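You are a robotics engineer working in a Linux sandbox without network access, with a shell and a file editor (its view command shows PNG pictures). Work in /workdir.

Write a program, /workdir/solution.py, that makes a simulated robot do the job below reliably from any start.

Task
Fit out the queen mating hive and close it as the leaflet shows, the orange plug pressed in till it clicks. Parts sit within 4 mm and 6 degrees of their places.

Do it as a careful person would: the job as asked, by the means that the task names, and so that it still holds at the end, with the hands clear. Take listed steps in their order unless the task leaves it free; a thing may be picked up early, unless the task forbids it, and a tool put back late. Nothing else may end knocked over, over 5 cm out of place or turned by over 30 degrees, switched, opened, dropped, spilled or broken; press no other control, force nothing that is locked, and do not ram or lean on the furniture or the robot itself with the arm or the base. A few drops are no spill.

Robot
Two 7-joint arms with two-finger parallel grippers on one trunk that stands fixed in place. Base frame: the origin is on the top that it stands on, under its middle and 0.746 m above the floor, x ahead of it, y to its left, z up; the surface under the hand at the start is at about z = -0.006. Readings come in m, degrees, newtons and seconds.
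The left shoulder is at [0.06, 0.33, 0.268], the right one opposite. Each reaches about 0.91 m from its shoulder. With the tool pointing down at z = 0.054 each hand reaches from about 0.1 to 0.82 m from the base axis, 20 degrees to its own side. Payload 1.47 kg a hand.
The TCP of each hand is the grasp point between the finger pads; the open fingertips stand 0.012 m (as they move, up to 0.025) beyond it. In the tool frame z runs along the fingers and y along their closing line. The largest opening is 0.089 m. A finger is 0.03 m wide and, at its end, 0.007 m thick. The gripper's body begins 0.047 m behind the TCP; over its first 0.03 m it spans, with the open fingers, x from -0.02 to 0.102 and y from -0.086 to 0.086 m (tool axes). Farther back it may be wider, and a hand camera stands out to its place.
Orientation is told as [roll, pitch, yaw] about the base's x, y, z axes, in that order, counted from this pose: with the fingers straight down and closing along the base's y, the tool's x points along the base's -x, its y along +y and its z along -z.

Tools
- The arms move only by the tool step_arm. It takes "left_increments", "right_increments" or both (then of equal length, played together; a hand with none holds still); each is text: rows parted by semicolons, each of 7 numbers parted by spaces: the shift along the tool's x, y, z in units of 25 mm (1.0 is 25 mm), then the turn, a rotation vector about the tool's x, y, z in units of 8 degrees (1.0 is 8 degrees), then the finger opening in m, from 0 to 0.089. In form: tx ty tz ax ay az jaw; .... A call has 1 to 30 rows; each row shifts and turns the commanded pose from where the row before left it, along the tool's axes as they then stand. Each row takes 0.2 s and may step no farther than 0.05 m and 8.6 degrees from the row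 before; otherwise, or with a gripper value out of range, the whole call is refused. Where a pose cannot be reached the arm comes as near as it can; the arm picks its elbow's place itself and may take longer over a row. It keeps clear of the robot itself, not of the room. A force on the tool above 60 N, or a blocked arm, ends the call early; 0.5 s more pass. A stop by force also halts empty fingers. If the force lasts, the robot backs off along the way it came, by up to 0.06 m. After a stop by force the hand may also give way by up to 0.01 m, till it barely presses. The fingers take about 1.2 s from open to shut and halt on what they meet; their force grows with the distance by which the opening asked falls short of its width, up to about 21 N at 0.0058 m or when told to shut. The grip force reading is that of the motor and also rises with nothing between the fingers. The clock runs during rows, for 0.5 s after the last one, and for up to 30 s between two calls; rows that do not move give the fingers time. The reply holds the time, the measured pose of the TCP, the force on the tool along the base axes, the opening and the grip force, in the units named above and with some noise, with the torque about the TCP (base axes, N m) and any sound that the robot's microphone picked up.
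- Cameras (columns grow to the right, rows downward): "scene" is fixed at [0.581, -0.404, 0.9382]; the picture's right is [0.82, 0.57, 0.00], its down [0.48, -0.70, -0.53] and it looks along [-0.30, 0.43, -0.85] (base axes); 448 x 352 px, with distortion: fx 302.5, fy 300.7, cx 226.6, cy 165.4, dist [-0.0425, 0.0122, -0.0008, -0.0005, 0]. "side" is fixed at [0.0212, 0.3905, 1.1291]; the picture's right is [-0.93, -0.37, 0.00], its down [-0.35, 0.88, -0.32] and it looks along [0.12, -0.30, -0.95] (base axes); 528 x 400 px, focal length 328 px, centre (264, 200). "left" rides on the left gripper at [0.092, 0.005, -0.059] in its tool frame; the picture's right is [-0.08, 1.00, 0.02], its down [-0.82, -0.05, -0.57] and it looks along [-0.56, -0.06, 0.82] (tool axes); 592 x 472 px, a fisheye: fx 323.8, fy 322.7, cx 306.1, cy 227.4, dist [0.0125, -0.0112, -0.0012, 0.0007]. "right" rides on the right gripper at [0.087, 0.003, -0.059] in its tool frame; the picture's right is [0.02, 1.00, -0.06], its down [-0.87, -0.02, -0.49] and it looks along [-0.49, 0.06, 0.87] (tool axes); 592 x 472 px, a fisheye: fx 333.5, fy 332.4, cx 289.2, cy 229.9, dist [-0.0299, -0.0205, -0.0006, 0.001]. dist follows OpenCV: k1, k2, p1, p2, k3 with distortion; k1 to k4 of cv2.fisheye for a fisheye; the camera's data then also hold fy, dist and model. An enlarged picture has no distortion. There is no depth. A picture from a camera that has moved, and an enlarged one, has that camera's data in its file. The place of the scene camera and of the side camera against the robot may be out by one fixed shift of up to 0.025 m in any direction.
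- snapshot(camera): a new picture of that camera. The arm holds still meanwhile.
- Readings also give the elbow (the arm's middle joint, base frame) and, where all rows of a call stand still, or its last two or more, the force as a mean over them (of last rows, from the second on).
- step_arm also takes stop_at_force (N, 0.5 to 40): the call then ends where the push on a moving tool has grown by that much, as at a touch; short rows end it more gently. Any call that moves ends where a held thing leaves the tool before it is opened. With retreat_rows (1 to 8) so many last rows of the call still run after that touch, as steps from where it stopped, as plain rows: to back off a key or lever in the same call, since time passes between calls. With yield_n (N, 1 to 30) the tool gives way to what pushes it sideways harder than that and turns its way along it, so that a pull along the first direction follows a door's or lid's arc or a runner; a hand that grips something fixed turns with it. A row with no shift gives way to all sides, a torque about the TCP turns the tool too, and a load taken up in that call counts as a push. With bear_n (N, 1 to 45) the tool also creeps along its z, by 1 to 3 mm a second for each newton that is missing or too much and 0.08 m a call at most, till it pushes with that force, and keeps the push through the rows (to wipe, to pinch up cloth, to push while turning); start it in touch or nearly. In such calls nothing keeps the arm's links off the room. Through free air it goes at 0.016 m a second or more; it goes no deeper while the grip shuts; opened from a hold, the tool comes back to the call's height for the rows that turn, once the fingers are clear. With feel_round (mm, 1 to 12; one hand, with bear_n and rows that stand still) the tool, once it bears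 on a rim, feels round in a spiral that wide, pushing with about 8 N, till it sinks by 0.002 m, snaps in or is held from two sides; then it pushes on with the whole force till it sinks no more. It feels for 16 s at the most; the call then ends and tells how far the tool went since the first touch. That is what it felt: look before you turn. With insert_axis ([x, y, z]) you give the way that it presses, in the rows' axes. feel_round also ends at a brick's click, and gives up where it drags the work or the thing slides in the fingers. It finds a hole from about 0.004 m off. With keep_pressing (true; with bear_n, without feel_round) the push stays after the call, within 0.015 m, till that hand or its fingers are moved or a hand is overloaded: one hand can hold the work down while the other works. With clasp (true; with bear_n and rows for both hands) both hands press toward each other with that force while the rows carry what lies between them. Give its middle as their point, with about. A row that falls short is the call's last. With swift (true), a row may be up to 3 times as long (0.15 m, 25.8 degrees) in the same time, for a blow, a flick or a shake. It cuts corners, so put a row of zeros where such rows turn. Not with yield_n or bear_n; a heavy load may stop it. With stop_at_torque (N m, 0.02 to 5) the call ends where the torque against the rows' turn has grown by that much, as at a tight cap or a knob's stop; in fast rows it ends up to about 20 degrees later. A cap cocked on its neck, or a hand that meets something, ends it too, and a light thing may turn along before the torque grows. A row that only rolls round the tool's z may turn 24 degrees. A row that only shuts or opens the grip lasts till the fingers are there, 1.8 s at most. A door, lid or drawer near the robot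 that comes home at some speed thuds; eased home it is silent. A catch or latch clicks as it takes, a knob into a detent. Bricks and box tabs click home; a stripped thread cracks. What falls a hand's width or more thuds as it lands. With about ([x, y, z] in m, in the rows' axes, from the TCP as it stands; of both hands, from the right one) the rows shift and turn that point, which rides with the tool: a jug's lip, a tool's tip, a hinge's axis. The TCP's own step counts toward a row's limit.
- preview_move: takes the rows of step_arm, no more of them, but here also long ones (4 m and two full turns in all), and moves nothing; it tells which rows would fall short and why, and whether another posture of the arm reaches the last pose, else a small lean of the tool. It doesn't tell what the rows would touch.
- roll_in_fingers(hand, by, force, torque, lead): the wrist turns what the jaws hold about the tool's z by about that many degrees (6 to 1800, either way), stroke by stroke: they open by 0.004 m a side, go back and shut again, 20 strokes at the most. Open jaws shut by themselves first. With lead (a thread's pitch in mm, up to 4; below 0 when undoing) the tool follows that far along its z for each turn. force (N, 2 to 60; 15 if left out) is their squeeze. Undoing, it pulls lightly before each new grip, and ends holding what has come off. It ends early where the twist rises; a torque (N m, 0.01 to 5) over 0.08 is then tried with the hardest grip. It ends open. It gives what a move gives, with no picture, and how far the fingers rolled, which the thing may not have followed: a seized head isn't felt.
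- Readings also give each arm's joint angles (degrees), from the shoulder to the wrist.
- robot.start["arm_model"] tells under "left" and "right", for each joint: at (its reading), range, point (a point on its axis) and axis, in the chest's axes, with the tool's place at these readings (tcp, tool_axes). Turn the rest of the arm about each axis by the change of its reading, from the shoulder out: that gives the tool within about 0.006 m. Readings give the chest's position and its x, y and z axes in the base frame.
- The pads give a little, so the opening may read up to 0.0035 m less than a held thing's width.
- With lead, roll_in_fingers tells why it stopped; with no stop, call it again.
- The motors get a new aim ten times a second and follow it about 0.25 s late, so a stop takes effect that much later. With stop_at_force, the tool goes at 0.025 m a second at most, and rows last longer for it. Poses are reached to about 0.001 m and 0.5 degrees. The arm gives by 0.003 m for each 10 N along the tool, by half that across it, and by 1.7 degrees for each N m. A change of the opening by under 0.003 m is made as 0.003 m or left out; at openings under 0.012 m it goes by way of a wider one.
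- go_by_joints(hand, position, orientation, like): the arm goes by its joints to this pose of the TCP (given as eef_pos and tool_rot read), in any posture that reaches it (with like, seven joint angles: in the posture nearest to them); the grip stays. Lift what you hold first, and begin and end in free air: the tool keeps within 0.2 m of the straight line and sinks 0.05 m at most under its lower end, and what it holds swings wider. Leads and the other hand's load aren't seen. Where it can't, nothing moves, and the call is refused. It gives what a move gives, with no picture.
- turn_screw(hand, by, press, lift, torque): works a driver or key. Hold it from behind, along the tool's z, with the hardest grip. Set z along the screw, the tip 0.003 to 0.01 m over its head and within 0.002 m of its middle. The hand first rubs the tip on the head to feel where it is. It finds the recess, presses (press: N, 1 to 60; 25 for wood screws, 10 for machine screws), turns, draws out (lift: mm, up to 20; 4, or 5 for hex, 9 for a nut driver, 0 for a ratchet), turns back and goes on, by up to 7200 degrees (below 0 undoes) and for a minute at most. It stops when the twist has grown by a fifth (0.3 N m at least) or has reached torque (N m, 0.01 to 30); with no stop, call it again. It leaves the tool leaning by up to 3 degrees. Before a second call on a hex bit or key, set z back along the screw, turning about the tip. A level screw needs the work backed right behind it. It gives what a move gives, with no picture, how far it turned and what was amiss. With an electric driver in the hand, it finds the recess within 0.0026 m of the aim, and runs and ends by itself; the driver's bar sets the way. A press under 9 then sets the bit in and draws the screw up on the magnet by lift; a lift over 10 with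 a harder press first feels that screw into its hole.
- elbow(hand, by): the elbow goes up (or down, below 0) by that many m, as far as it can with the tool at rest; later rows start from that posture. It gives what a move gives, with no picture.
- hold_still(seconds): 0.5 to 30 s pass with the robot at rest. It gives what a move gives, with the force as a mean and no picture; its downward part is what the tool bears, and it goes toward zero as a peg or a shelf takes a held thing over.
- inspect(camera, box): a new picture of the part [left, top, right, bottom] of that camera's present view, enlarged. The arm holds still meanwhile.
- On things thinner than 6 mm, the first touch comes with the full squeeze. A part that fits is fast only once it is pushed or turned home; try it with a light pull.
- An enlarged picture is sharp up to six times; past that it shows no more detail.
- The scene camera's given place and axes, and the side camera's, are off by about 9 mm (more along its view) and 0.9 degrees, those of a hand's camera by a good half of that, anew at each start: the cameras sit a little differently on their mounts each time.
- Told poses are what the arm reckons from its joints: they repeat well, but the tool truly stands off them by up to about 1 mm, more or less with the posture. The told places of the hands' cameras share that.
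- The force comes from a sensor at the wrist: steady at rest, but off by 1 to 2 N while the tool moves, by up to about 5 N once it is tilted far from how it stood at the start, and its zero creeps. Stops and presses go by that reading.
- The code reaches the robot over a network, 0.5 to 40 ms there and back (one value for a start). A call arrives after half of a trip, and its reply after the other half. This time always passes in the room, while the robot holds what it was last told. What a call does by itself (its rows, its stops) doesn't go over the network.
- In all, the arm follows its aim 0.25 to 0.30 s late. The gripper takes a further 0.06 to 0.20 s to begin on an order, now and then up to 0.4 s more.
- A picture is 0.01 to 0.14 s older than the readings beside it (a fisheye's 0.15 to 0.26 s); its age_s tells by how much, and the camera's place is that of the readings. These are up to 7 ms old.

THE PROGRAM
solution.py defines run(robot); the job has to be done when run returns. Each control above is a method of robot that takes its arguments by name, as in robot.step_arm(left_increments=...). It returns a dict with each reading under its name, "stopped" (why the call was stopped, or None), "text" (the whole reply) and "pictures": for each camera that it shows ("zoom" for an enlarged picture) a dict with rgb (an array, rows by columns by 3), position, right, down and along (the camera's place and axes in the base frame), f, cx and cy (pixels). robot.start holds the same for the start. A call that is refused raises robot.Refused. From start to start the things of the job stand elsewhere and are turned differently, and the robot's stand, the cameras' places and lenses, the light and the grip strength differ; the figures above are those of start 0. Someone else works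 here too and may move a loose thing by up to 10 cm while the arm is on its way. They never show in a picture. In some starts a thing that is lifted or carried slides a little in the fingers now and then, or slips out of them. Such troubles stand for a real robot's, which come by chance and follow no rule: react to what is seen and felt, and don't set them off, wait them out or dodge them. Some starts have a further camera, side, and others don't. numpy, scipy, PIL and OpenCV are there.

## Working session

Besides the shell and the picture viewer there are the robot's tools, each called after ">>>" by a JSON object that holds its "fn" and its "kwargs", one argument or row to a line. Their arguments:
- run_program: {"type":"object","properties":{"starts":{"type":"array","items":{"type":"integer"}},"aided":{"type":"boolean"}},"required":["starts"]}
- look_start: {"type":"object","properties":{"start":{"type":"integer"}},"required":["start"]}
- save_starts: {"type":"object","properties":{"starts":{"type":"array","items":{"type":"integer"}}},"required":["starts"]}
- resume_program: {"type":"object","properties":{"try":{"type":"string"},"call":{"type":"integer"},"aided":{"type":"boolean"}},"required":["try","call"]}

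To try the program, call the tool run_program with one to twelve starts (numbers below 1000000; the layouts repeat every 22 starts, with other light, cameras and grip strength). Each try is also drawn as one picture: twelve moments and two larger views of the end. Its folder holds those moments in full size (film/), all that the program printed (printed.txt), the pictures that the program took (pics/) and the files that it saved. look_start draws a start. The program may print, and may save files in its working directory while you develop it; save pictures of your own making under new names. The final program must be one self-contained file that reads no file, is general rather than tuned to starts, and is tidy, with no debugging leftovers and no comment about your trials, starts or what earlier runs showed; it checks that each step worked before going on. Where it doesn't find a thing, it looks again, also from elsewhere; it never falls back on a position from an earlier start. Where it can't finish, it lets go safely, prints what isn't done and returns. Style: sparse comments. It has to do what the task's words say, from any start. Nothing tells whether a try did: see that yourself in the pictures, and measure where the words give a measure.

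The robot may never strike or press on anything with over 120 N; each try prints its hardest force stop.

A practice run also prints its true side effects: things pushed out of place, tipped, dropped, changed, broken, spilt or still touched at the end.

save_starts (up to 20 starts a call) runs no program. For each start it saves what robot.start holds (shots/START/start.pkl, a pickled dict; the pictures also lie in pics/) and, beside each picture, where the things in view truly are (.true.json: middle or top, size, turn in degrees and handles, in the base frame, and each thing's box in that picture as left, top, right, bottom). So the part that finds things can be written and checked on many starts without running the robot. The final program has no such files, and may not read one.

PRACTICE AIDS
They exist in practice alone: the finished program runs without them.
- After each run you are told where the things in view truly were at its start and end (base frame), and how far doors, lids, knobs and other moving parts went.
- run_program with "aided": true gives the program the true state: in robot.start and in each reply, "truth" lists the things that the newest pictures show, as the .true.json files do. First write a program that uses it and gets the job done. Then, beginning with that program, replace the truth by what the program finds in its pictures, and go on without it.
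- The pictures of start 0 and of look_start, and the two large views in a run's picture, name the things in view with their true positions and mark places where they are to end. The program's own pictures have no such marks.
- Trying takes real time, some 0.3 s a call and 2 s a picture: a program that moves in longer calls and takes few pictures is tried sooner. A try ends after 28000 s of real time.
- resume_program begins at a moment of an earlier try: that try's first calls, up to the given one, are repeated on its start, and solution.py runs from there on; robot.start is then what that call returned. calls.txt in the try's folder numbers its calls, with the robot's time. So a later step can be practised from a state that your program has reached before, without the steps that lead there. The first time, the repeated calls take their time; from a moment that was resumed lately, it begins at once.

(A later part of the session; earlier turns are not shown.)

```bash
cd /workdir && cat src/d_arm.py src/e_bench.py
```

```text
# ---------------------------------------------------------------- arms

UPPER_ARM = np.array([0.0525, 0.0, 0.293])
FOREARM = np.array([-0.0775, 0.0, 0.3425])
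HAND = np.array([-0.076, 0.0, 0.2469])
FLANGE = np.diag([-1.0, -1.0, 1.0])
WIDEST = 0.089
OPEN = 0.06
PARKED = np.array([-55.0, -15, 0, 100, 0, 95, 0])


def hinge(axis, angle):
    i, j = (axis + 1) % 3, (axis + 2) % 3
    matrix = np.zeros(np.shape(angle) + (3, 3))
    matrix[..., axis, axis] = 1
    matrix[..., i, i] = matrix[..., j, j] = np.cos(angle)
    matrix[..., j, i] = np.sin(angle)
    matrix[..., i, j] = -np.sin(angle)
    return matrix


def fingertip(gap):
    """How far the fingertips stand beyond the TCP."""
    return np.sqrt(0.055 ** 2 - (gap / 2 - 0.009) ** 2) - 0.030


def gripper_balls(pose, gap):
    """The hand as balls (x, y, z, radius)."""
    tip, half = fingertip(gap) / MM, gap / 2 / MM
    side = [(x, half + 3.5, tip - z, 3.5) for x in (-12, -4, 4, 12) for z in (3.2, 9, 15, 22, 30)]
    side += [(0, half + 7, tip - 17, 7), (0, half + 8, tip - 42, 10), (0, 36 + 0.7 * half, -44, 15),
             (0, 24, -70, 27), (0, 18, -110, 34)]
    middle = [(-34, 0, -98, 24), (89, 3, -68, 24), (55, 0, -100, 12), (0, 0, -150, 42), (0, 0, -195, 45),
              (0, 0, -245, 48)]
    balls = np.array(side + [(x, -y, z, r) for x, y, z, r in side] + middle) * MM
    return np.column_stack([carry(pose, balls[:, :3]), balls[:, 3]])


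def rod(start, end, radius, count):
    return np.column_stack([np.linspace(start, end, count), np.full(count, radius)])


def ball_gap(some, others):
    return (norm(some[:, None, :3] - others[:, :3]) - some[:, None, 3] - others[:, 3]).min()


class Arm:
    def __init__(self, robot, side, readings):
        self.robot, self.side, self.readings = robot, side, readings
        model = robot.start["arm_model"][side]
        self.shoulder = np.add(model["point"][1], robot.start["chest position"])
        self.limits = np.array(model["range"])
        self.signs = np.array([-1, 1, -1, 1, -1, 1, -1]) if side == "left" else np.ones(7)
        self.jaw = min(self.gap, WIDEST)
        self.camera = Camera(robot.start["pictures"][side], self.pose)
        self.other = self.held = self.load = self.grip = None
        self.shunned, self.clicked = [], False

    @property
    def pose(self):
        pose = shift(*self.readings[self.side + "_eef_pos"])
        pose[:3, :3] = Rotation.from_euler("xyz", self.readings[self.side + "_tool_rot"], degrees=True).as_matrix()
        return pose @ FINGERS_DOWN

    @property
    def joints(self):
        return np.array(self.readings[self.side + "_joint angles"])

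    @property
    def force(self):
        return np.array(self.readings[self.side + "_contact_force"])

    @property
    def torque(self):
        return np.array(self.readings[self.side + "_wrist_torque"])

    @property
    def gap(self):
        return self.readings[self.side + "_finger_gap"]

    def links(self, joints):
        q = np.radians(joints * self.signs)
        upper = hinge(2, q[0]) @ hinge(1, q[1]) @ hinge(2, q[2])
        fore = upper @ hinge(1, q[3])
        hand = fore @ hinge(2, q[4]) @ hinge(1, q[5])
        elbow = self.shoulder + upper @ UPPER_ARM
        wrist = elbow + fore @ FOREARM
        pose = shift(*wrist + hand @ HAND)
        pose[:3, :3] = hand @ hinge(2, q[6]) @ FLANGE
        return elbow, wrist - 0.23 * fore[:, 2], wrist, pose

    def postures(self, pose):
        """All joint angles that reach the pose, by a sweep of the last joint; the easiest come first."""
        q7 = np.radians(np.arange(-170, 170.1, 0.5))
        hand = pose[:3, :3] @ FLANGE @ hinge(2, -q7)
        wrist = pose[:3, 3] - self.shoulder - hand @ HAND
        bend = (norm(wrist) ** 2 - UPPER_ARM @ UPPER_ARM - FOREARM @ FOREARM) / (2 * norm(UPPER_ARM) * norm(FOREARM))
        q7, hand, wrist, bend = (a[np.abs(bend) < 0.97] for a in (q7, hand, wrist, bend))
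        q4 = np.arccos(bend) + np.arctan2(*UPPER_ARM[::2]) - np.arctan2(*FOREARM[::2])
        v, w = hinge(1, -q4) @ UPPER_ARM + FOREARM, np.einsum("nji,nj->ni", hand, wrist)
        found = []
        for wrist_way, shoulder_way in itertools.product((1, -1), repeat=2):
            with np.errstate(invalid="ignore"):
                q6 = wrist_way * np.arccos(v[:, 2] / norm(w[:, ::2])) - np.arctan2(w[:, 0], w[:, 2])
                q5 = np.arctan2(0, v[:, 0]) - np.arctan2(w[:, 1], np.cos(q6) * w[:, 0] + np.sin(q6) * w[:, 2])
                upper = shoulder_way * hand @ hinge(1, -q6) @ hinge(2, -q5) @ hinge(1, -q4)
                q2 = shoulder_way * np.arccos(shoulder_way * upper[:, 2, 2])
            q1, q3 = np.arctan2(upper[:, 1, 2], upper[:, 0, 2]), np.arctan2(upper[:, 2, 1], -upper[:, 2, 0])
            found.append(np.column_stack([q1, q2, q3, q4, q5, q6, q7]))
        found = (np.degrees(np.vstack(found)) * self.signs + 180) % 360 - 180
        room = np.minimum(found - self.limits[:, 0], self.limits[:, 1] - found).min(1)
        found = found[room > 4]
        return found[np.argsort(self.strain(found))]

    def strain(self, joints):
        room = np.minimum(joints - self.limits[:, 0], self.limits[:, 1] - joints)
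        return (joints / 60) ** 2 @ [0.02, 0, 1, 0, 0.3, 0, 0] + np.exp(-room / 8).sum(-1)

    def balls(self, joints, gap, load=None):
        """The hand with its load, and the rest of the arm."""
        elbow, crook, wrist, pose = self.links(joints)
        hand = gripper_balls(pose, gap)
        if load:
            hand = np.vstack([hand, np.pad(carry(pose, load.outline()), ((0, 0), (0, 1)))])
        return hand, np.vstack([rod(self.shoulder, elbow, 0.07, 5), rod(crook, wrist, 0.055, 5)])

    def own_room(self, joints, gap, load=None, beside=PARKED):
        """The least gap to the robot's own parts, with the other arm's joints as given."""
        hand, arm = self.balls(joints, gap, load)
        foot = rod(self.shoulder * [1, 1, 0], self.shoulder, 0.065, 8)
        rest = np.vstack([foot * [1, -1, 1, 2.3], rod(self.other.shoulder, self.other.links(beside)[0], 0.15, 4),
                          *self.other.balls(beside, self.other.gap), rod((-0.02, 0, 0), (-0.08, 0, 0.6), 0.035, 12)])
        return min(ball_gap(np.vstack([hand, arm[-1:]]), np.vstack([foot, arm[:3]])),
                   ball_gap(np.vstack([hand, arm]), rest))

    def room(self, joints, gap, things, load=None):
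        """The gap to each of the things."""
        balls = np.vstack(self.balls(joints, gap, load))
        return np.array([(thing.distance(balls[:, :3]) - balls[:, 3]).min() for thing in things])

    def posture(self, pose, gap=0.03, beside=PARKED):
        options = self.postures(pose)
        for joints in options[[i for i in (0, 8, 20, 40, 80, 160) if i < len(options)]]:
            shunned = any(np.abs(joints - other)[:6].max() < 12 for other in self.shunned)
            if not shunned and self.own_room(joints, gap, beside=beside) > 0.004:
                return joints
        return None

    def call(self, control, **arguments):
        try:
            reply = getattr(self.robot, control)(**arguments)
        except self.robot.Refused as refusal:
            raise NoWay(f"{control} was refused: {refusal}") from None
        self.readings.update(reply)
        self.clicked |= bool(re.search("heard.*(snap|click)", reply["text"]))
        if self.load and (self.gap < 0.002 or "left the tool" in (reply["stopped"] or "")):
            part = self.held
            part.pose, part.host, self.held, self.load = self.pose @ self.load.pose, None, None, None
            raise Lost(part, "slipped out of the fingers")
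        return reply

    def look(self, target, radius):
        """A picture from the hand's camera, enlarged round the target where that shows more."""
        self.wait(0.5)
        point = carry(inv(self.pose @ self.camera.mount), target)
        half = max(50, np.arctan(radius / norm(point)) * self.camera.lens["f"])
        if half > 210:
            picture = self.call("snapshot", camera=self.side)["pictures"][self.side]
        else:
            middle = np.clip(project(self.camera.lens, point), half, self.camera.size - 1 - half)
            box = [int(edge) for edge in (*middle - half, *middle + half)]
            picture = self.call("inspect", camera=self.side, box=box)["pictures"]["zoom"]
        balls = [balls for arm in (self, self.other) for balls in arm.balls(arm.joints, arm.gap)]
        return View(self.camera, picture, np.vstack(balls))

    def rows(self, target, step):
        start = self.pose
        way, rotation = target[:3, 3] - start[:3, 3], rotvec(inv(start) @ target)
        count = int(max(1, np.ceil(norm(way) / step), np.ceil(norm(rotation) / 8)))
        return [" ".join(f"{value:.5f}" for value in (*way @ between(start, target, i / count)[:3, :3] / count / 0.025,
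                                                      *rotation / count / 8, self.jaw)) for i in range(count)]

    def move(self, target, step, **guard):
        rows = self.rows(target, step)
        for i in range(0, len(rows), 30):
            reply = self.call("step_arm", **{self.side + "_increments": "; ".join(rows[i:i + 30])}, **guard)
            if reply["stopped"]:
                return reply["stopped"]
        return None

    def line(self, target, step=0.04):
        if stopped := self.move(target, step):
            raise Failed(stopped)

    def feel(self, target, force, step):
        """Moves gently in a straight line; tells whether a touch ended it early."""
        return bool(self.move(target, step, stop_at_force=force))

    def rise(self, height, step):
        self.line(shift(z=height) @ self.pose, step)

    def settle(self, target):
        for _ in range(3):
            miss = inv(self.pose) @ target
            size = max(norm(miss[:3, 3]) / MM, norm(rotvec(miss)))
            if size < 0.5:
                break
            self.line(between(self.pose, target, 1 - 0.3 / size))

    def set_jaw(self, opening):
        self.jaw = float(np.clip(opening, 0, WIDEST))
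        self.line(self.pose)

    def wait(self, seconds):
        self.call("hold_still", seconds=seconds)

    def weigh(self, seconds=0.5):
        self.wait(seconds)
        return self.force[2]

    def drawn_in(self, joints):
        """A high, folded posture that faces the same way as the given one."""
        pose = self.links(joints)[3]
        facing = heading(pose[:3, 3] - self.shoulder)
        return np.array([np.clip(facing, -165, 165) * self.signs[0], -22, 0, 105, 0, 97, joints[6]])

    def swing(self, goal):
        count = 1 + int((np.abs(goal - self.joints) / [80, 60, 60, 90, 90, 90, 400]).max())
        for joints in np.linspace(self.joints, goal, count + 1)[1:]:
            pose = self.links(joints)[3]
            angles = Rotation.from_matrix((pose @ FINGERS_DOWN)[:3, :3]).as_euler("xyz", degrees=True)
            reply = self.call("go_by_joints", hand=self.side, position=pose[:3, 3].tolist(),
                              orientation=angles.tolist(), like=joints.tolist())
            if reply["stopped"]:
                raise Failed(reply["stopped"])

    def travel(self, goal, things):
        """Goes through free air to the goal's joint angles, by the most direct route that is clear."""
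        def clearance(joints):
            return np.append(self.room(joints, self.gap, things, self.load),
                             self.own_room(joints, self.gap, self.load, self.other.joints) + 0.015)

        needed = np.minimum(np.minimum(clearance(self.joints), clearance(goal)) - 0.003, 0.025)
        for draws_in in ((0, 0), (1, 0), (0, 1), (1, 1)):
            ends = self.joints, goal
            route = [self.joints, *map(self.drawn_in, itertools.compress(ends, draws_in)), goal]
            if all((clearance(joints) > needed).all() for a, b in zip(route, route[1:])
                   for joints in np.linspace(a, b, 3 + int(np.abs(b - a).max() / 6))):
                with suppress(NoWay):
                    for joints in route[1:]:
                        self.swing(joints)
                    return
        self.shunned.append(goal)
        raise NoWay(f"the {self.side} arm has no clear way")

    def park(self, things):
        goal = np.append(PARKED[:6], np.clip(self.joints[6], -150, 150))
        if np.abs(goal - self.joints).max() > 10:
            self.travel(goal, things)

    def vantage(self, target, distance, yaw, tilt, things, beside=PARKED):
        """Joint angles that show the target to the camera, from as near to the asked side as the arm reaches."""
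        facing = heading(target - self.shoulder)
        aim = carry(self.camera.mount, unit(np.array([0, -0.2, 1])) * distance)
        for outward, swing in itertools.product((0, 15, -15, 30, 45), (0, -25, 25, -50, 50)):
            pose = (shift(*target) @ turn(z=facing) @ turn(y=-outward) @ turn(z=yaw + swing) @ turn(y=tilt)
                    @ FINGERS_DOWN @ shift(*-aim))
            joints = self.posture(pose, self.gap, beside)
            if (joints is not None and self.strain(joints) < 2
                    and self.own_room(joints, self.gap, self.load, beside) > 0.02
                    and self.room(joints, self.gap, things, self.load).min() > 0.03):
                return joints
        return None
# ---------------------------------------------------------------- what is on the table

SEEN = 0.25
ON_TABLE = (8, 8, 0, 0, 0, 6)
ANYHOW = (6, 6, 6, 4, 4, 4)
FALLEN = {FEEDER: [(0, 90), (90, 0), (0, 180)], FLOAT: [(0, 99)], EXCLUDER: [(0, 88)], FRAME: [(0, 88)]}


class Bench:
    """The two arms, and what they have seen of the things on the table."""

    def __init__(self, robot):
        readings = dict(robot.start)
        self.arms = left, right = [Arm(robot, side, readings) for side in ("left", "right")]
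        left.other, right.other = right, left
        self.things, self.furniture = [], [Thing("all that is unseen", UNSEEN, shift())]
        self.table = self.ground = self.box = self.stand = None

    @property
    def level(self):
        return self.table.pose[2, 3] if self.table else 0.0

    def others(self, thing):
        return [other for other in self.things if other is not thing]

    def obstacles(self, *but):
        return [thing for thing in self.things if thing.host not in self.arms and thing not in but] + self.furniture

    def no_go(self):
        """The obstacles, and the whole layer in which things may stand."""
        return self.obstacles() + [Thing("layer", TABLE, shift(z=self.level + 0.125))]

    def send(self, arm, joints):
        arm.other.park(self.no_go())
        arm.travel(joints, self.no_go())

    def views(self, arm, target, radius, sides):
        """Pictures of the target from those of the sides (distance, yaw, tilt) that the arm gets to."""
        for side in sides:
            joints = arm.vantage(target, *side, self.no_go())
            if joints is not None:
                with suppress(NoWay):
                    self.send(arm, joints)
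                    yield arm.look(target, radius)

    def overview(self):
        spots = (-60, 0.26), (-18, 0.46), (22, 0.5), (58, 0.3)
        targets = [(arm, arm.shoulder * [1, 1, 0] + turn(z=inward * arm.signs[0])[:3, 0] * reach)
                   for arm in self.arms for inward, reach in spots]
        return [view for arm, target in targets for view in self.views(arm, target, 1, [(0.55, 180, 20)])]

    def close_ups(self, target, radius):
        distance = max(0.3, 1.7 * radius)
        sides = [(distance, yaw, tilt) for yaw, tilt in ((100, 5), (180, 40), (260, 5), (180, -5), (20, 20))]
        arms = sorted(self.arms, key=lambda arm: (bool(arm.load), norm(arm.shoulder - target)))
        return list(itertools.islice((view for arm in arms for view in self.views(arm, target, radius, sides)), 3))

    def onlooker(self, arm, held):
        """Brings the free arm to where it sees the box under what the other one holds."""
        for distance, (yaw, tilt) in itertools.product((0.4, 0.5, 0.6, 0.75), ((0, -30), (180, 65), (90, 0), (270, 0))):
            things = self.no_go() + [held]
            joints = arm.vantage(self.box.world((0, 0, 140)), distance, yaw, tilt, things, arm.other.joints)
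            if joints is not None:
                arm.travel(joints, things)
                break
        return arm

    @contextmanager
    def imagining(self, thing, pose):
        thing.pose, pose = pose, thing.pose
        yield
        thing.pose = pose

    def update(self, thing, pose):
        """Takes on a new pose of the thing; what it bears goes along."""
        change = pose @ inv(thing.pose)
        for other in self.things:
            if thing in (other, other.host):
                other.pose = squared(change @ other.pose)

    def track(self, thing, views, spread, frame=None):
        seen = fit(thing, views, spread, self.others(thing), frame)
        if seen.score > SEEN:
            self.update(thing, seen.pose)
        return seen.score > SEEN

    def candidates(self, plan, thing, fallen=False):
        """Where the thing may be lying on the table, the likeliest place first."""
        if thing.shape is STAND:
            return search(plan, thing, self.rivals(thing), (12, 12, 0, 0, 0, 4, 5, 5, 5), count=8)
        if thing.shape is BOX:
            return search(plan, thing, self.rivals(thing), count=3)
        rests = [(0, 90), (0, 75)] if thing.shape is PLUG else [(0, 0)] + fallen * FALLEN.get(thing.shape, [])
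        found = []
        for rest in rests:
            laid = thing.put(shift(z=self.level - thing.put(turn(*rest)).bottom) @ turn(*rest))
            found += search(plan, laid, self.rivals(thing), (5, 5, 0, 0, 0, 8), (0, 360 if any(rest) else 180))
        return sorted(found, key=lambda seen: -seen.score - orangeness(plan.views, seen))

    def rivals(self, thing):
        return [other for other in self.obstacles(thing) if other.host is not thing and other.shape is not TABLE]

    def confirmed(self, thing, candidates):
        for guess in candidates[:3]:
            views = self.close_ups(guess.middle, guess.radius + 0.03)
            seen = fit(guess, views, ON_TABLE, self.rivals(thing))
            if seen.score > SEEN:
                self.update(thing, seen.pose)
                thing.host = None
                return True
        return False

    def seek(self, thing, hints=()):
        """Finds a thing again: at one of the hints (host, pose in its axes), nearby, or anywhere on the table."""
        for host, seat in hints:
            views = self.close_ups(host.world((0, 0, 100)), 0.17)
            if not self.track(host, views, ON_TABLE):
                self.seek(host)
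                views = self.close_ups(host.world((0, 0, 100)), 0.17)
            seen = fit(thing.put(host.pose @ seat), views, (12, 12, 18, 8, 8, 12), self.others(thing))
            if seen.score > SEEN:
                thing.pose, thing.host = seen.pose, host
                return
        plan = Plan(self.close_ups(thing.middle, 0.25), thing.middle - 0.3, thing.middle + 0.3, 0.002)
        if not self.confirmed(thing, self.candidates(plan, thing, True)[:1]):
            plan = Plan(self.overview(), *TABLE_AREA, 0.002)
            if not self.confirmed(thing, self.candidates(plan, thing, True)):
                raise Failed(f"the {thing.name} is nowhere to be seen")

    def add(self, plan, name, shape, scale):
        thing = Thing(name, shape, shift(z=self.level), scale)
        found = self.candidates(plan, thing)
        if not found:
            raise Failed(f"the {name} is nowhere to be seen")
        self.things.append(found[0])
        return found[0]

    def add_easel(self, plan):
        leaflet = Thing("leaflet", LEAFLET, shift(z=self.level + 0.136) @ turn(x=60))
        for seen in search(plan, leaflet, self.things, (15, 40, 8, 0, 0, 3, 6, 6), (-120, -60), 8)[:1]:
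            foot = shift(z=self.level - seen.pose[2, 3]) @ seen.pose @ turn(x=-60)
            self.furniture.append(Thing("leaflet", EASEL, foot, seen.scale[0]))

    def add_hanging(self):
        """Finds the excluder and the frames in the stand by their top bars."""
        def hangs(bar):
            return (np.abs(stand.local(bar.middle)[:2]) < (119, 9)).all()

        stand, scale = self.stand, self.box.scale[0]
        views = self.close_ups(stand.world((0, 0, 100)), 0.18)
        seen = fit(stand, views, (6, 6, 0, 0, 0, 3, 3, 3, 3))
        stand.pose, stand.scale = seen.pose, seen.scale
        plan, bars = Plan(views, stand.middle - 0.17, stand.middle + 0.17, 0.0015), []
        for (name, shape), top in itertools.product((("excluder", EXCLUDER), ("frame", FRAME)), (8, 17)):
            bar = Thing(name, Shape(shape.blocks[:2]), stand.at(z=100) @ shift(z=(top - shape.height * scale) * MM), scale)
            bars += [(seen, shape) for seen in search(plan, bar, [stand], (3, 3, 7, 2, 2, 3), (-22, 23), 8, hangs)]
        missing, hanging = [EXCLUDER] + 4 * [FRAME], []
        for bar, shape in sorted(bars, key=lambda found: -found[0].score):
            if shape in missing and all(norm(bar.middle - part.middle) > 0.02 for part in hanging):
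                missing.remove(shape)
                hanging.append(Thing(bar.name, shape, bar.pose, scale))
                hanging[-1].host = stand
        if missing:
            raise Failed("the frames and the excluder are not all to be seen in the stand")
        self.things += hanging

    def survey(self):
        for arm in sorted(self.arms, key=lambda arm: arm.pose[1, 3] * arm.signs[0]):
            arm.park(self.no_go())
        views = self.overview()
        box = find_box(views)
        sides = (0.3, 20, 30), (0.36, 100, 0), (0.28, 180, 45), (0.26, 180, -10), (0.24, 270, 18)
        self.box = calibrate(box, [view for arm in self.arms[::-1]
                                   for view in self.views(arm, box.world((0, 0, 110)), 0.17, sides)])
        self.table = Thing("table", TABLE, shift(z=self.box.pose[2, 3]))
        self.things, self.furniture = [self.box], [self.table]
        coarse, fine = Plan(views, *TABLE_AREA, 0.004), Plan(views, *TABLE_AREA, 0.002)
        self.add(coarse, "roof", ROOF, self.box.scale)
        self.add_easel(coarse)
        self.stand = self.add(coarse, "stand", STAND, 1)
        for name, shape in (("crown board", CROWN), ("lid", LID), ("feeder", FEEDER), ("float", FLOAT),
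                            ("float", FLOAT), ("plug", PLUG), ("plug block", BLOCK)):
            self.add(fine, name, shape, self.box.scale)
        self.add_hanging()
        borne = [arm.shoulder for arm in self.arms] + [thing.outline() for thing in self.things]
        self.ground = cv2.convexHull(np.vstack(borne)[:, :2].astype(np.float32))
        for arm in self.arms:
            arm.set_jaw(OPEN)
```

```bash
cd /workdir && cat src/f_plan.py src/g_hand.py
```

```text
# ---------------------------------------------------------------- choosing how to take a part

Handle = namedtuple("Handle", "spots yaws width depths spin")
Grip = namedtuple("Grip", "cost pose width spot spin")
Station = namedtuple("Station", "cost arm pose joints hover")
Move = namedtuple("Move", "cost arm grip start host seat drop end")

# Where the fingers go, in mm: onto a spot from its +z, closing along its y once that is turned by one of the yaws.
# Spin is how many degrees the handle may roll between the pads.
HANDLES = {
    FEEDER: [Handle([shift(z=103)], (0, 180), 8, (24, 16), 1.5)],
    FLOAT: [Handle([shift(z=96)], range(0, 360, 90), 12, (16, 12), 15)],
    EXCLUDER: [Handle([shift(0, y, 101) for y in (0, 30, -30)], (90, 270), 10, (9, 5), 1.5)],
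    FRAME: [Handle([shift(0, y, 95) for y in (0, 30, -30)], (90, 270), 20, (9, 5), 1.5)],
    LID: [Handle([shift(z=30)], range(0, 360, 45), 19.6, (17,), 10)],
    CROWN: [Handle([shift(x, 0, 30) for x in (42, -42)], (90, 270), 19.6, (17,), 10)],
    PLUG: [Handle([turn(z=roll) @ shift(-11, 0, 44) @ turn(y=-90) for roll in (0, 20, -20)], (0, 180), 22, (20, 13), 0),
           Handle([shift(z=45)], range(0, 360, 90), 22, (14,), 0)],
    ROOF: [Handle([shift(z=82)], (0, 180), 20, (17,), 1)],
}
TILTS = (0, 15, -15, 30, -30, 45, 60)
PAD = 0.015


def tilted(tilt, gap):
    """The TCP of a hand that leans round its closing line, with the pads' lower corner near the origin."""
    corner = PAD * np.sin(np.radians(tilt))
    return shift(x=-corner, z=abs(corner)) @ turn(y=tilt) @ FINGERS_DOWN @ shift(z=-fingertip(gap))


def grips(part):
    """Poses of the TCP in the part's axes."""
    scale = part.scale[0] * MM
    for spots, yaws, width, depths, spin in HANDLES[part.shape]:
        for spot, yaw, tilt, depth in itertools.product(spots, yaws, TILTS, depths):
            pose = shift(*spot[:3, 3] * (scale - 1)) @ spot @ turn(z=yaw) @ shift(z=-depth * scale)
            cost = abs(spot[1, 3]) / 30 + 3 * (1 - depth / depths[0])
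            yield Grip(cost, pose @ tilted(tilt, width * scale), width * scale, pose, spin)


def release_gap(grip):
    return max(grip.width + 0.004, 0.014)


def backed(pose, distance):
    return shift(z=distance / 2) @ pose @ shift(z=-distance / 2)


def slant(pose):
    return lean(pose @ FINGERS_DOWN)


def hand_fits(pose, gap, things):
    balls = np.vstack([gripper_balls(backed(pose, distance), gap) for distance in (0, 0.015, 0.04)])
    return all((thing.distance(balls[:, :3]) > 1.1 * balls[:, 3]).all() for thing in things)


def station(bench, arm, pose, gap, things, part=None):
    """How the arm stands with the hand at the pose and lifted clear above it, and at what cost; or None."""
    joints = arm.posture(pose)
    if joints is None or pose[2, 0] < -0.55 or arm.room(joints, gap, things).min() < -0.001:
        return None
    load, lowest = (part.put(inv(pose) @ part.pose), part.bottom) if part else (None, pose[2, 3] - 0.03)
    for height in (0.19, 0.165, 0.145, 0.12, 0.06):
        hover = arm.posture(shift(z=max(bench.level + height - lowest, 0.03)) @ pose, OPEN)
        if hover is not None and arm.room(hover, OPEN, things, load).min() > 0.008:
            return Station(max(arm.strain(joints), arm.strain(hover)) + 8 * (0.19 - height), arm, pose, joints, hover)
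    return None


def stations(bench, pose, gap, things, part=None):
    arms = bench.arms if hand_fits(pose, gap, things + [part] if part else things) else ()
    return [found for arm in arms if (found := station(bench, arm, pose, gap, things, part))]


def best_move(bench, part, host, seats, limit=np.inf):
    """The easiest way to bring the part to one of the seats, which are poses in the host's axes; or None."""
    things, held = bench.obstacles(part), part.host in bench.arms
    choices = [part.host.grip._replace(pose=inv(part.host.load.pose))] if held else list(grips(part))

    @cache
    def starts(choice):
        if held:
            return [Station(0, part.host, None, None, None)]
        return stations(bench, part.pose @ choices[choice].pose, choices[choice].width + 0.01, things, part)

    options = sorted((grip.cost + (slant(part.pose @ grip.pose) / 90) ** 2 + (slant(seat @ grip.pose) / 35) ** 2, i, j)
                     for i, grip in enumerate(choices) for j, seat in enumerate(seats)
                     if slant(part.pose @ grip.pose) < 70 and slant(seat @ grip.pose) < 65)
    best = None
    for cost, i, j in options:
        if cost + 0.1 > limit or not starts(i):
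            continue
        grip, goal = choices[i], host.pose @ seats[j]
        drops = (drop for drop in np.arange(20) * MM
                 if hand_fits(shift(z=drop) @ goal @ grip.pose, release_gap(grip), things))
        for drop, start in itertools.product(itertools.islice(drops, 1), starts(i)):
            placed = part.put(shift(z=drop) @ goal)
            if end := station(bench, start.arm, placed.pose @ grip.pose, grip.width, things, placed):
                total = cost + start.cost + end.cost + 60 * drop
                if total < limit:
                    best, limit = Move(total, start.arm, grip, start.hover, host, seats[j], drop, end.hover), total
    return best


def free_seats(bench, part):
    """Poses in which the part lies as it does now on the emptiest spots of the table, in the table's axes."""
    spots = np.array([(x, y, 0.01) for x in np.arange(0.2, 0.56, 0.02) for y in np.arange(-0.55, 0.56, 0.02)
                      if cv2.pointPolygonTest(bench.ground, (x, y), True) > 0.07])
    room = np.min([thing.distance(spots) for thing in bench.rivals(part)], 0)
    centred = shift(*-part.middle[:2], -part.bottom) @ part.pose
    for _ in range(8):
        spot = spots[room.argmax()]
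        if room.max() > part.radius + 0.01:
            yield from (shift(*spot[:2]) @ turn(z=yaw) @ centred for yaw in range(0, 360, 60))
        room[norm(spots - spot) < 0.12] = 0


def plan_move(bench, part, host, seats):
    """A move to one of the seats or, where that is awkward, to a spot from which it will be easy."""
    best = best_move(bench, part, host, seats)
    awkward = not best or best.cost > 2.8
    for seat in free_seats(bench, part) if awkward and part.host is None else ():
        with bench.imagining(part, bench.table.pose @ seat):
            second = best_move(bench, part, host, seats, min(3, best.cost - 1) if best else 3)
        if second and (first := best_move(bench, part, bench.table, [seat])):
            return first
    if not best:
        raise Failed(f"no grip brings the {part.name} to its place")
    return best


def presses(bench, point, things):
    """The ways to set the shut fingertips on a point, each with its cost."""
    for tilt, yaw in itertools.product((0, 20, 40, 55, 70), range(0, 360, 30)):
        for press in stations(bench, shift(*point) @ turn(z=yaw) @ tilted(tilt, 0), 0, things):
            yield press._replace(cost=press.cost + tilt / 40)


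def plan_twist(bench, part):
    """A grip and station to turn the part from, the way to turn it, and where the other hand holds the stand down."""
    corners = bench.stand.world(list(itertools.product((-131, 131), (-58, 0, 58), [102])))
    downs = [press for corner in corners for press in presses(bench, corner, bench.obstacles())]
    holds = [(grip, hold) for grip in grips(part)
             for hold in stations(bench, part.pose @ grip.pose, grip.width + 0.01, bench.obstacles(part), part)]
    options = [(grip.cost + hold.cost + slant(hold.pose) / 40 + down.cost + 0.3 / norm((hold.pose - down.pose)[:2, 3]),
                grip, hold, down) for (grip, hold), down in itertools.product(holds, downs) if hold.arm is not down.arm]
    for _, grip, hold, down in sorted(options, key=lambda option: option[0])[:1500]:
        way = np.copysign(1, np.prod(bench.stand.local(down.pose[:3, 3])[:2]))
        poses = [shift(z=height) @ about(part.middle, turn(z=way * angle)) @ hold.pose
                 for height in (0, 0.06) for angle in (0, 35)]
        if (hold.arm.own_room(hold.joints, OPEN, beside=down.joints) > 0.015
                and all(hold.arm.posture(pose, OPEN, down.joints) is not None for pose in poses)):
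            return grip, hold, way, down
    raise Failed(f"the hands cannot both get at the stand to free the {part.name}")
# ---------------------------------------------------------------- handling parts

DRIFT = (5, 5, 0, 0, 0, 2)
FREE_WEIGHT = 1.6
NECK = 14
NUDGES = (0, 1.3), (0, -1.3), (1.5, 0), (-1.5, 0), (0, 2.5), (0, -2.5)


def grasp(bench, arm, part, grip):
    """Goes down from above the part and shuts the fingers on it; gives the force reading of the empty hand."""
    for jaw in (OPEN, grip.width + 0.01):
        if not bench.track(part, [arm.look(part.middle, part.radius + 0.02)], ANYHOW if part.host else ON_TABLE):
            raise Lost(part)
        arm.jaw = jaw
        near = backed(part.pose @ grip.pose, 0.04)
        arm.line(near, 0.02)
    if arm.feel(part.pose @ grip.pose, 5, 0.004):
        raise Lost(part, "is not free to be taken")
    arm.settle(part.pose @ grip.pose)
    unladen = arm.weigh()
    arm.set_jaw(0)
    if not -0.004 < arm.gap - grip.width < 0.004:
        raise Lost(part, "is not between the fingers")
    return unladen


def take(bench, part, move):
    arm = move.arm
    bench.send(arm, move.start)
    unladen = grasp(bench, arm, part, move.grip)
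    if part.host is bench.stand:
        draw_out(bench, arm, part, move.grip, unladen)
    arm.held, arm.load, arm.grip, part.host = part, part.put(inv(move.grip.pose)), move.grip, arm
    arm.feel(shift(z=0.015) @ arm.pose, 8, 0.004)
    arm.rise(arm.links(move.start)[3][2, 3] - arm.pose[2, 3], 0.015)


def draw_out(bench, arm, part, grip, unladen):
    """Lifts a part out of the stand. If the rails pinch just its neck, the stand's weight strips them off."""
    rails, step = bench.stand.at(z=100)[2, 3], 0.003
    while part.bottom < rails:
        arm.rise(step, 0.004)
        if unladen - arm.weigh() < FREE_WEIGHT:
            step = min(2 * step, 0.024)
        elif (part.at(z=part.shape.height - NECK)[2, 3] > rails + 0.001
              or not any(unladen - arm.weigh(10) < FREE_WEIGHT for _ in range(40))):
            arm.rise(-step, 0.002)
            raise Jammed(f"the {part.name} is jammed in the stand")
        part.pose = arm.pose @ inv(grip.pose)


def bear_down(bench, down, force):
    """Sets the shut fingers down, and pushes straight on till the force is reached or something clicks."""
    arm = down.arm
    bench.send(arm, down.hover)
    arm.set_jaw(0)
    arm.line(shift(z=0.012) @ down.pose, 0.01)
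    arm.wait(0.5)
    unladen, arm.clicked = arm.force, False
    if not arm.feel(shift(z=-0.012) @ down.pose, 4, 0.002):
        raise Failed("the fingers met nothing to press on")
    for _ in range(40):
        push = arm.force - unladen
        if push[2] > force or arm.clicked:
            break
        arm.line(shift(*push[:2] * 0.15 * MM, -0.0015) @ arm.pose)


def twist_free(bench, part):
    """Turns a jammed part askew between the rails till they let go, while the other hand holds the stand down."""
    grip, hold, way, down = plan_twist(bench, part)
    arm = hold.arm
    bear_down(bench, down, 25)
    arm.travel(hold.hover, bench.no_go())
    grasp(bench, arm, part, grip)
    at_rest = arm.torque[2]
    for turned in range(2, 42, 2):
        arm.line(about(part.middle, turn(z=2 * way)) @ arm.pose)
        arm.wait(3)
        if turned >= 24 and way * (at_rest - arm.torque[2]) < 0.4:
            part.pose = arm.pose @ inv(grip.pose)
            break
    back_off(bench)


def back_off(bench):
    """Lets go of whatever is not being carried, and lifts the hands clear."""
    for arm in sorted(bench.arms, key=lambda arm: -arm.gap):
        if not arm.load and arm.jaw == 0 and arm.gap > 0.002:
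            arm.set_jaw(max(arm.gap + 0.006, 0.014))
        for _ in range(3):
            hand = arm.balls(arm.joints, arm.gap, arm.load)[0]
            lacking = bench.level + 0.17 - (hand[:, 2] - hand[:, 3]).min()
            if lacking > 0.003:
                arm.feel(shift(z=lacking) @ arm.pose, 6, 0.005)
        if not arm.load:
            arm.set_jaw(OPEN)


def sight(bench, move, eye):
    """Looks how the load sits in the fingers, and tells whether its host is in view too."""
    arm, part = move.arm, move.arm.held
    part.pose = arm.pose @ arm.load.pose
    view = eye.look((move.host.pose @ move.seat)[:3, 3] * [1, 1, 0] + (bench.level + 0.13) * UP, 0.2)
    if bench.track(part, [view], (6, 1, 6, 1.5, 8, arm.grip.spin), part.pose @ arm.grip.spot):
        arm.load = part.put(inv(arm.pose) @ part.pose)
    return move.host is bench.table or bench.track(move.host, [view], DRIFT)


def over_seat(move, height, nudge=(0, 0)):
    return shift(z=height) @ move.host.at(*nudge) @ move.seat @ inv(move.arm.load.pose)


def altitude(move):
    return move.arm.pose[2, 3] - over_seat(move, 0)[2, 3]


def lower(move, height, slack):
    """Lowers the load to this height over its seat. Where it catches on a rim, it is slid aside till it goes on."""
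    caught = None
    for nudge in ((0, 0), *NUDGES):
        if caught:
            move.arm.line(over_seat(move, caught - 0.0007, nudge), 0.001)
        if not move.arm.feel(over_seat(move, height or -0.005, np.divide(nudge, 2)), 2.5, 0.0025):
            return height > 0
        if altitude(move) < height + slack:
            return True
        if not caught or altitude(move) < caught - 0.004:
            caught = altitude(move)
    return False


def put(bench, part, move, stages, slack):
    """Lowers the part into its seat, looking and correcting at each of the stages: heights over the seat."""
    arm = eye = move.arm
    bench.send(arm, move.end)
    if not sight(bench, move, eye):
        eye = bench.onlooker(arm.other, part)
        if not sight(bench, move, eye):
            raise Lost(bench.box)
    arm.line(over_seat(move, np.clip(altitude(move), stages[0], stages[0] + 0.025)), 0.015)
    arm.feel(over_seat(move, stages[0]), 4, 0.004)
    for stage, below in zip(stages, [*stages[1:], move.drop]):
        for _ in range(3):
            sight(bench, move, eye)
            arm.settle(over_seat(move, stage))
            if lower(move, below, slack):
                break
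            arm.line(over_seat(move, stage), 0.005)
        else:
            raise Failed(f"the {part.name} does not go in")
    part.pose, part.host = move.host.pose @ move.seat, None if move.host is bench.table else bench.box
    arm.held = arm.load = None
    arm.set_jaw(release_gap(move.grip))
    arm.rise(0.035, 0.005)
    arm.jaw = OPEN
    arm.line(backed(arm.pose, 0.04), 0.02)
    if part.host:
        views = [hand.look(part.middle, part.radius + 0.04) for hand in {arm, eye}]
        bench.track(move.host, views, DRIFT)
        if not bench.track(part, views, (4, 4, 12, 4, 4, 4)):
            raise Lost(part)


def seated(part, host, seats, slack):
    for seat in seats:
        place = part.put(host.pose @ seat)
        miss = part.middle - place.middle
        if norm(miss[:2]) < 0.0035 and miss[2] < slack + 0.001 and norm(rotvec(inv(place.pose) @ part.pose)) < 5:
            return True
    return False
```

```bash
cd /workdir && cat src/h_job.py
```

```text
# ---------------------------------------------------------------- the job

# In mm: each part's place in its host, the heights over it to look from, and how far above it it may be let go.
# Symmetry is the turn after which the part is the same.
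Step = namedtuple("Step", "name place stages symmetry host slack", defaults=(180, "box", 2))
STEPS = [
    Step("feeder", (75, 0, 12.8), (120,)),
    Step("float", (75, 28.2, 15.8), (116,), 90),
    Step("float", (75, -28.2, 15.8), (116,), 90),
    Step("excluder", (41, 0, 13), (120, 21)),
    *(Step("frame", (x, 0, 19), (114, 21)) for x in FRAME_X),
    Step("lid", (76.4, 0, 118), (11,)),
    Step("crown board", (-34.7, 0, 118), (13,)),
    Step("plug", (0, 0, -20), (32,), 30, "crown board", 10),
    Step("roof", (0, 0, 100), (32,)),
]


def fit_part(bench, step):
    part = next(thing for thing in bench.things if thing.name == step.name and thing.host is not bench.box)
    host = next(thing for thing in bench.things if thing.name == step.host)
    place, stages, slack = (np.multiply(value, host.scale[0] * MM) for value in (step.place, step.stages, step.slack))
    seats = [shift(*place) @ turn(z=yaw) for yaw in range(0, 360, step.symmetry)]
    hints = [(host, seats[0])] + ([(part.host, inv(part.host.pose) @ part.pose)] if part.host else [])
    trouble = None
    for _ in range(7):
        try:
            if isinstance(trouble, Jammed):
                if part.shape is not EXCLUDER:
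                    break
                twist_free(bench, part)
            elif isinstance(trouble, Lost):
                bench.seek(trouble.thing, hints if trouble.thing is part else ())
            else:
                move = plan_move(bench, part, host, seats)
                if part.host is not move.arm:
                    take(bench, part, move)
                put(bench, part, move, *((stages, slack) if move.host is host else ([0.01], 0.003)))
            if seated(part, host, seats, slack):
                return part
            trouble = None
        except Failed as failure:
            trouble = failure
            print(f"{step.name}: {trouble}")
            back_off(bench)
    raise Failed(f"the {step.name} could not be put in its place")


def press_plug(bench, plug):
    clicked = any(arm.clicked for arm in bench.arms)
    options = presses(bench, plug.world((0, 0, PLUG.height)), bench.obstacles(plug))
    for down in sorted(options, key=lambda down: down.cost)[:3]:
        with suppress(Failed):
            bear_down(bench, down, 10 if clicked else 52)
        back_off(bench)
        if clicked or down.arm.clicked:
            return
    raise Failed("the plug did not click")


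def run(robot):
    bench, done = Bench(robot), 0
    try:
        bench.survey()
        for step in STEPS:
            part = fit_part(bench, step)
            if part.shape is PLUG:
                press_plug(bench, part)
            done += 1
        for arm in bench.arms:
            arm.park(bench.no_go())
    except Failed as trouble:
        print(f"Stopped: {trouble}. Not done: {', '.join(step.name for step in STEPS[done:])}.")
```

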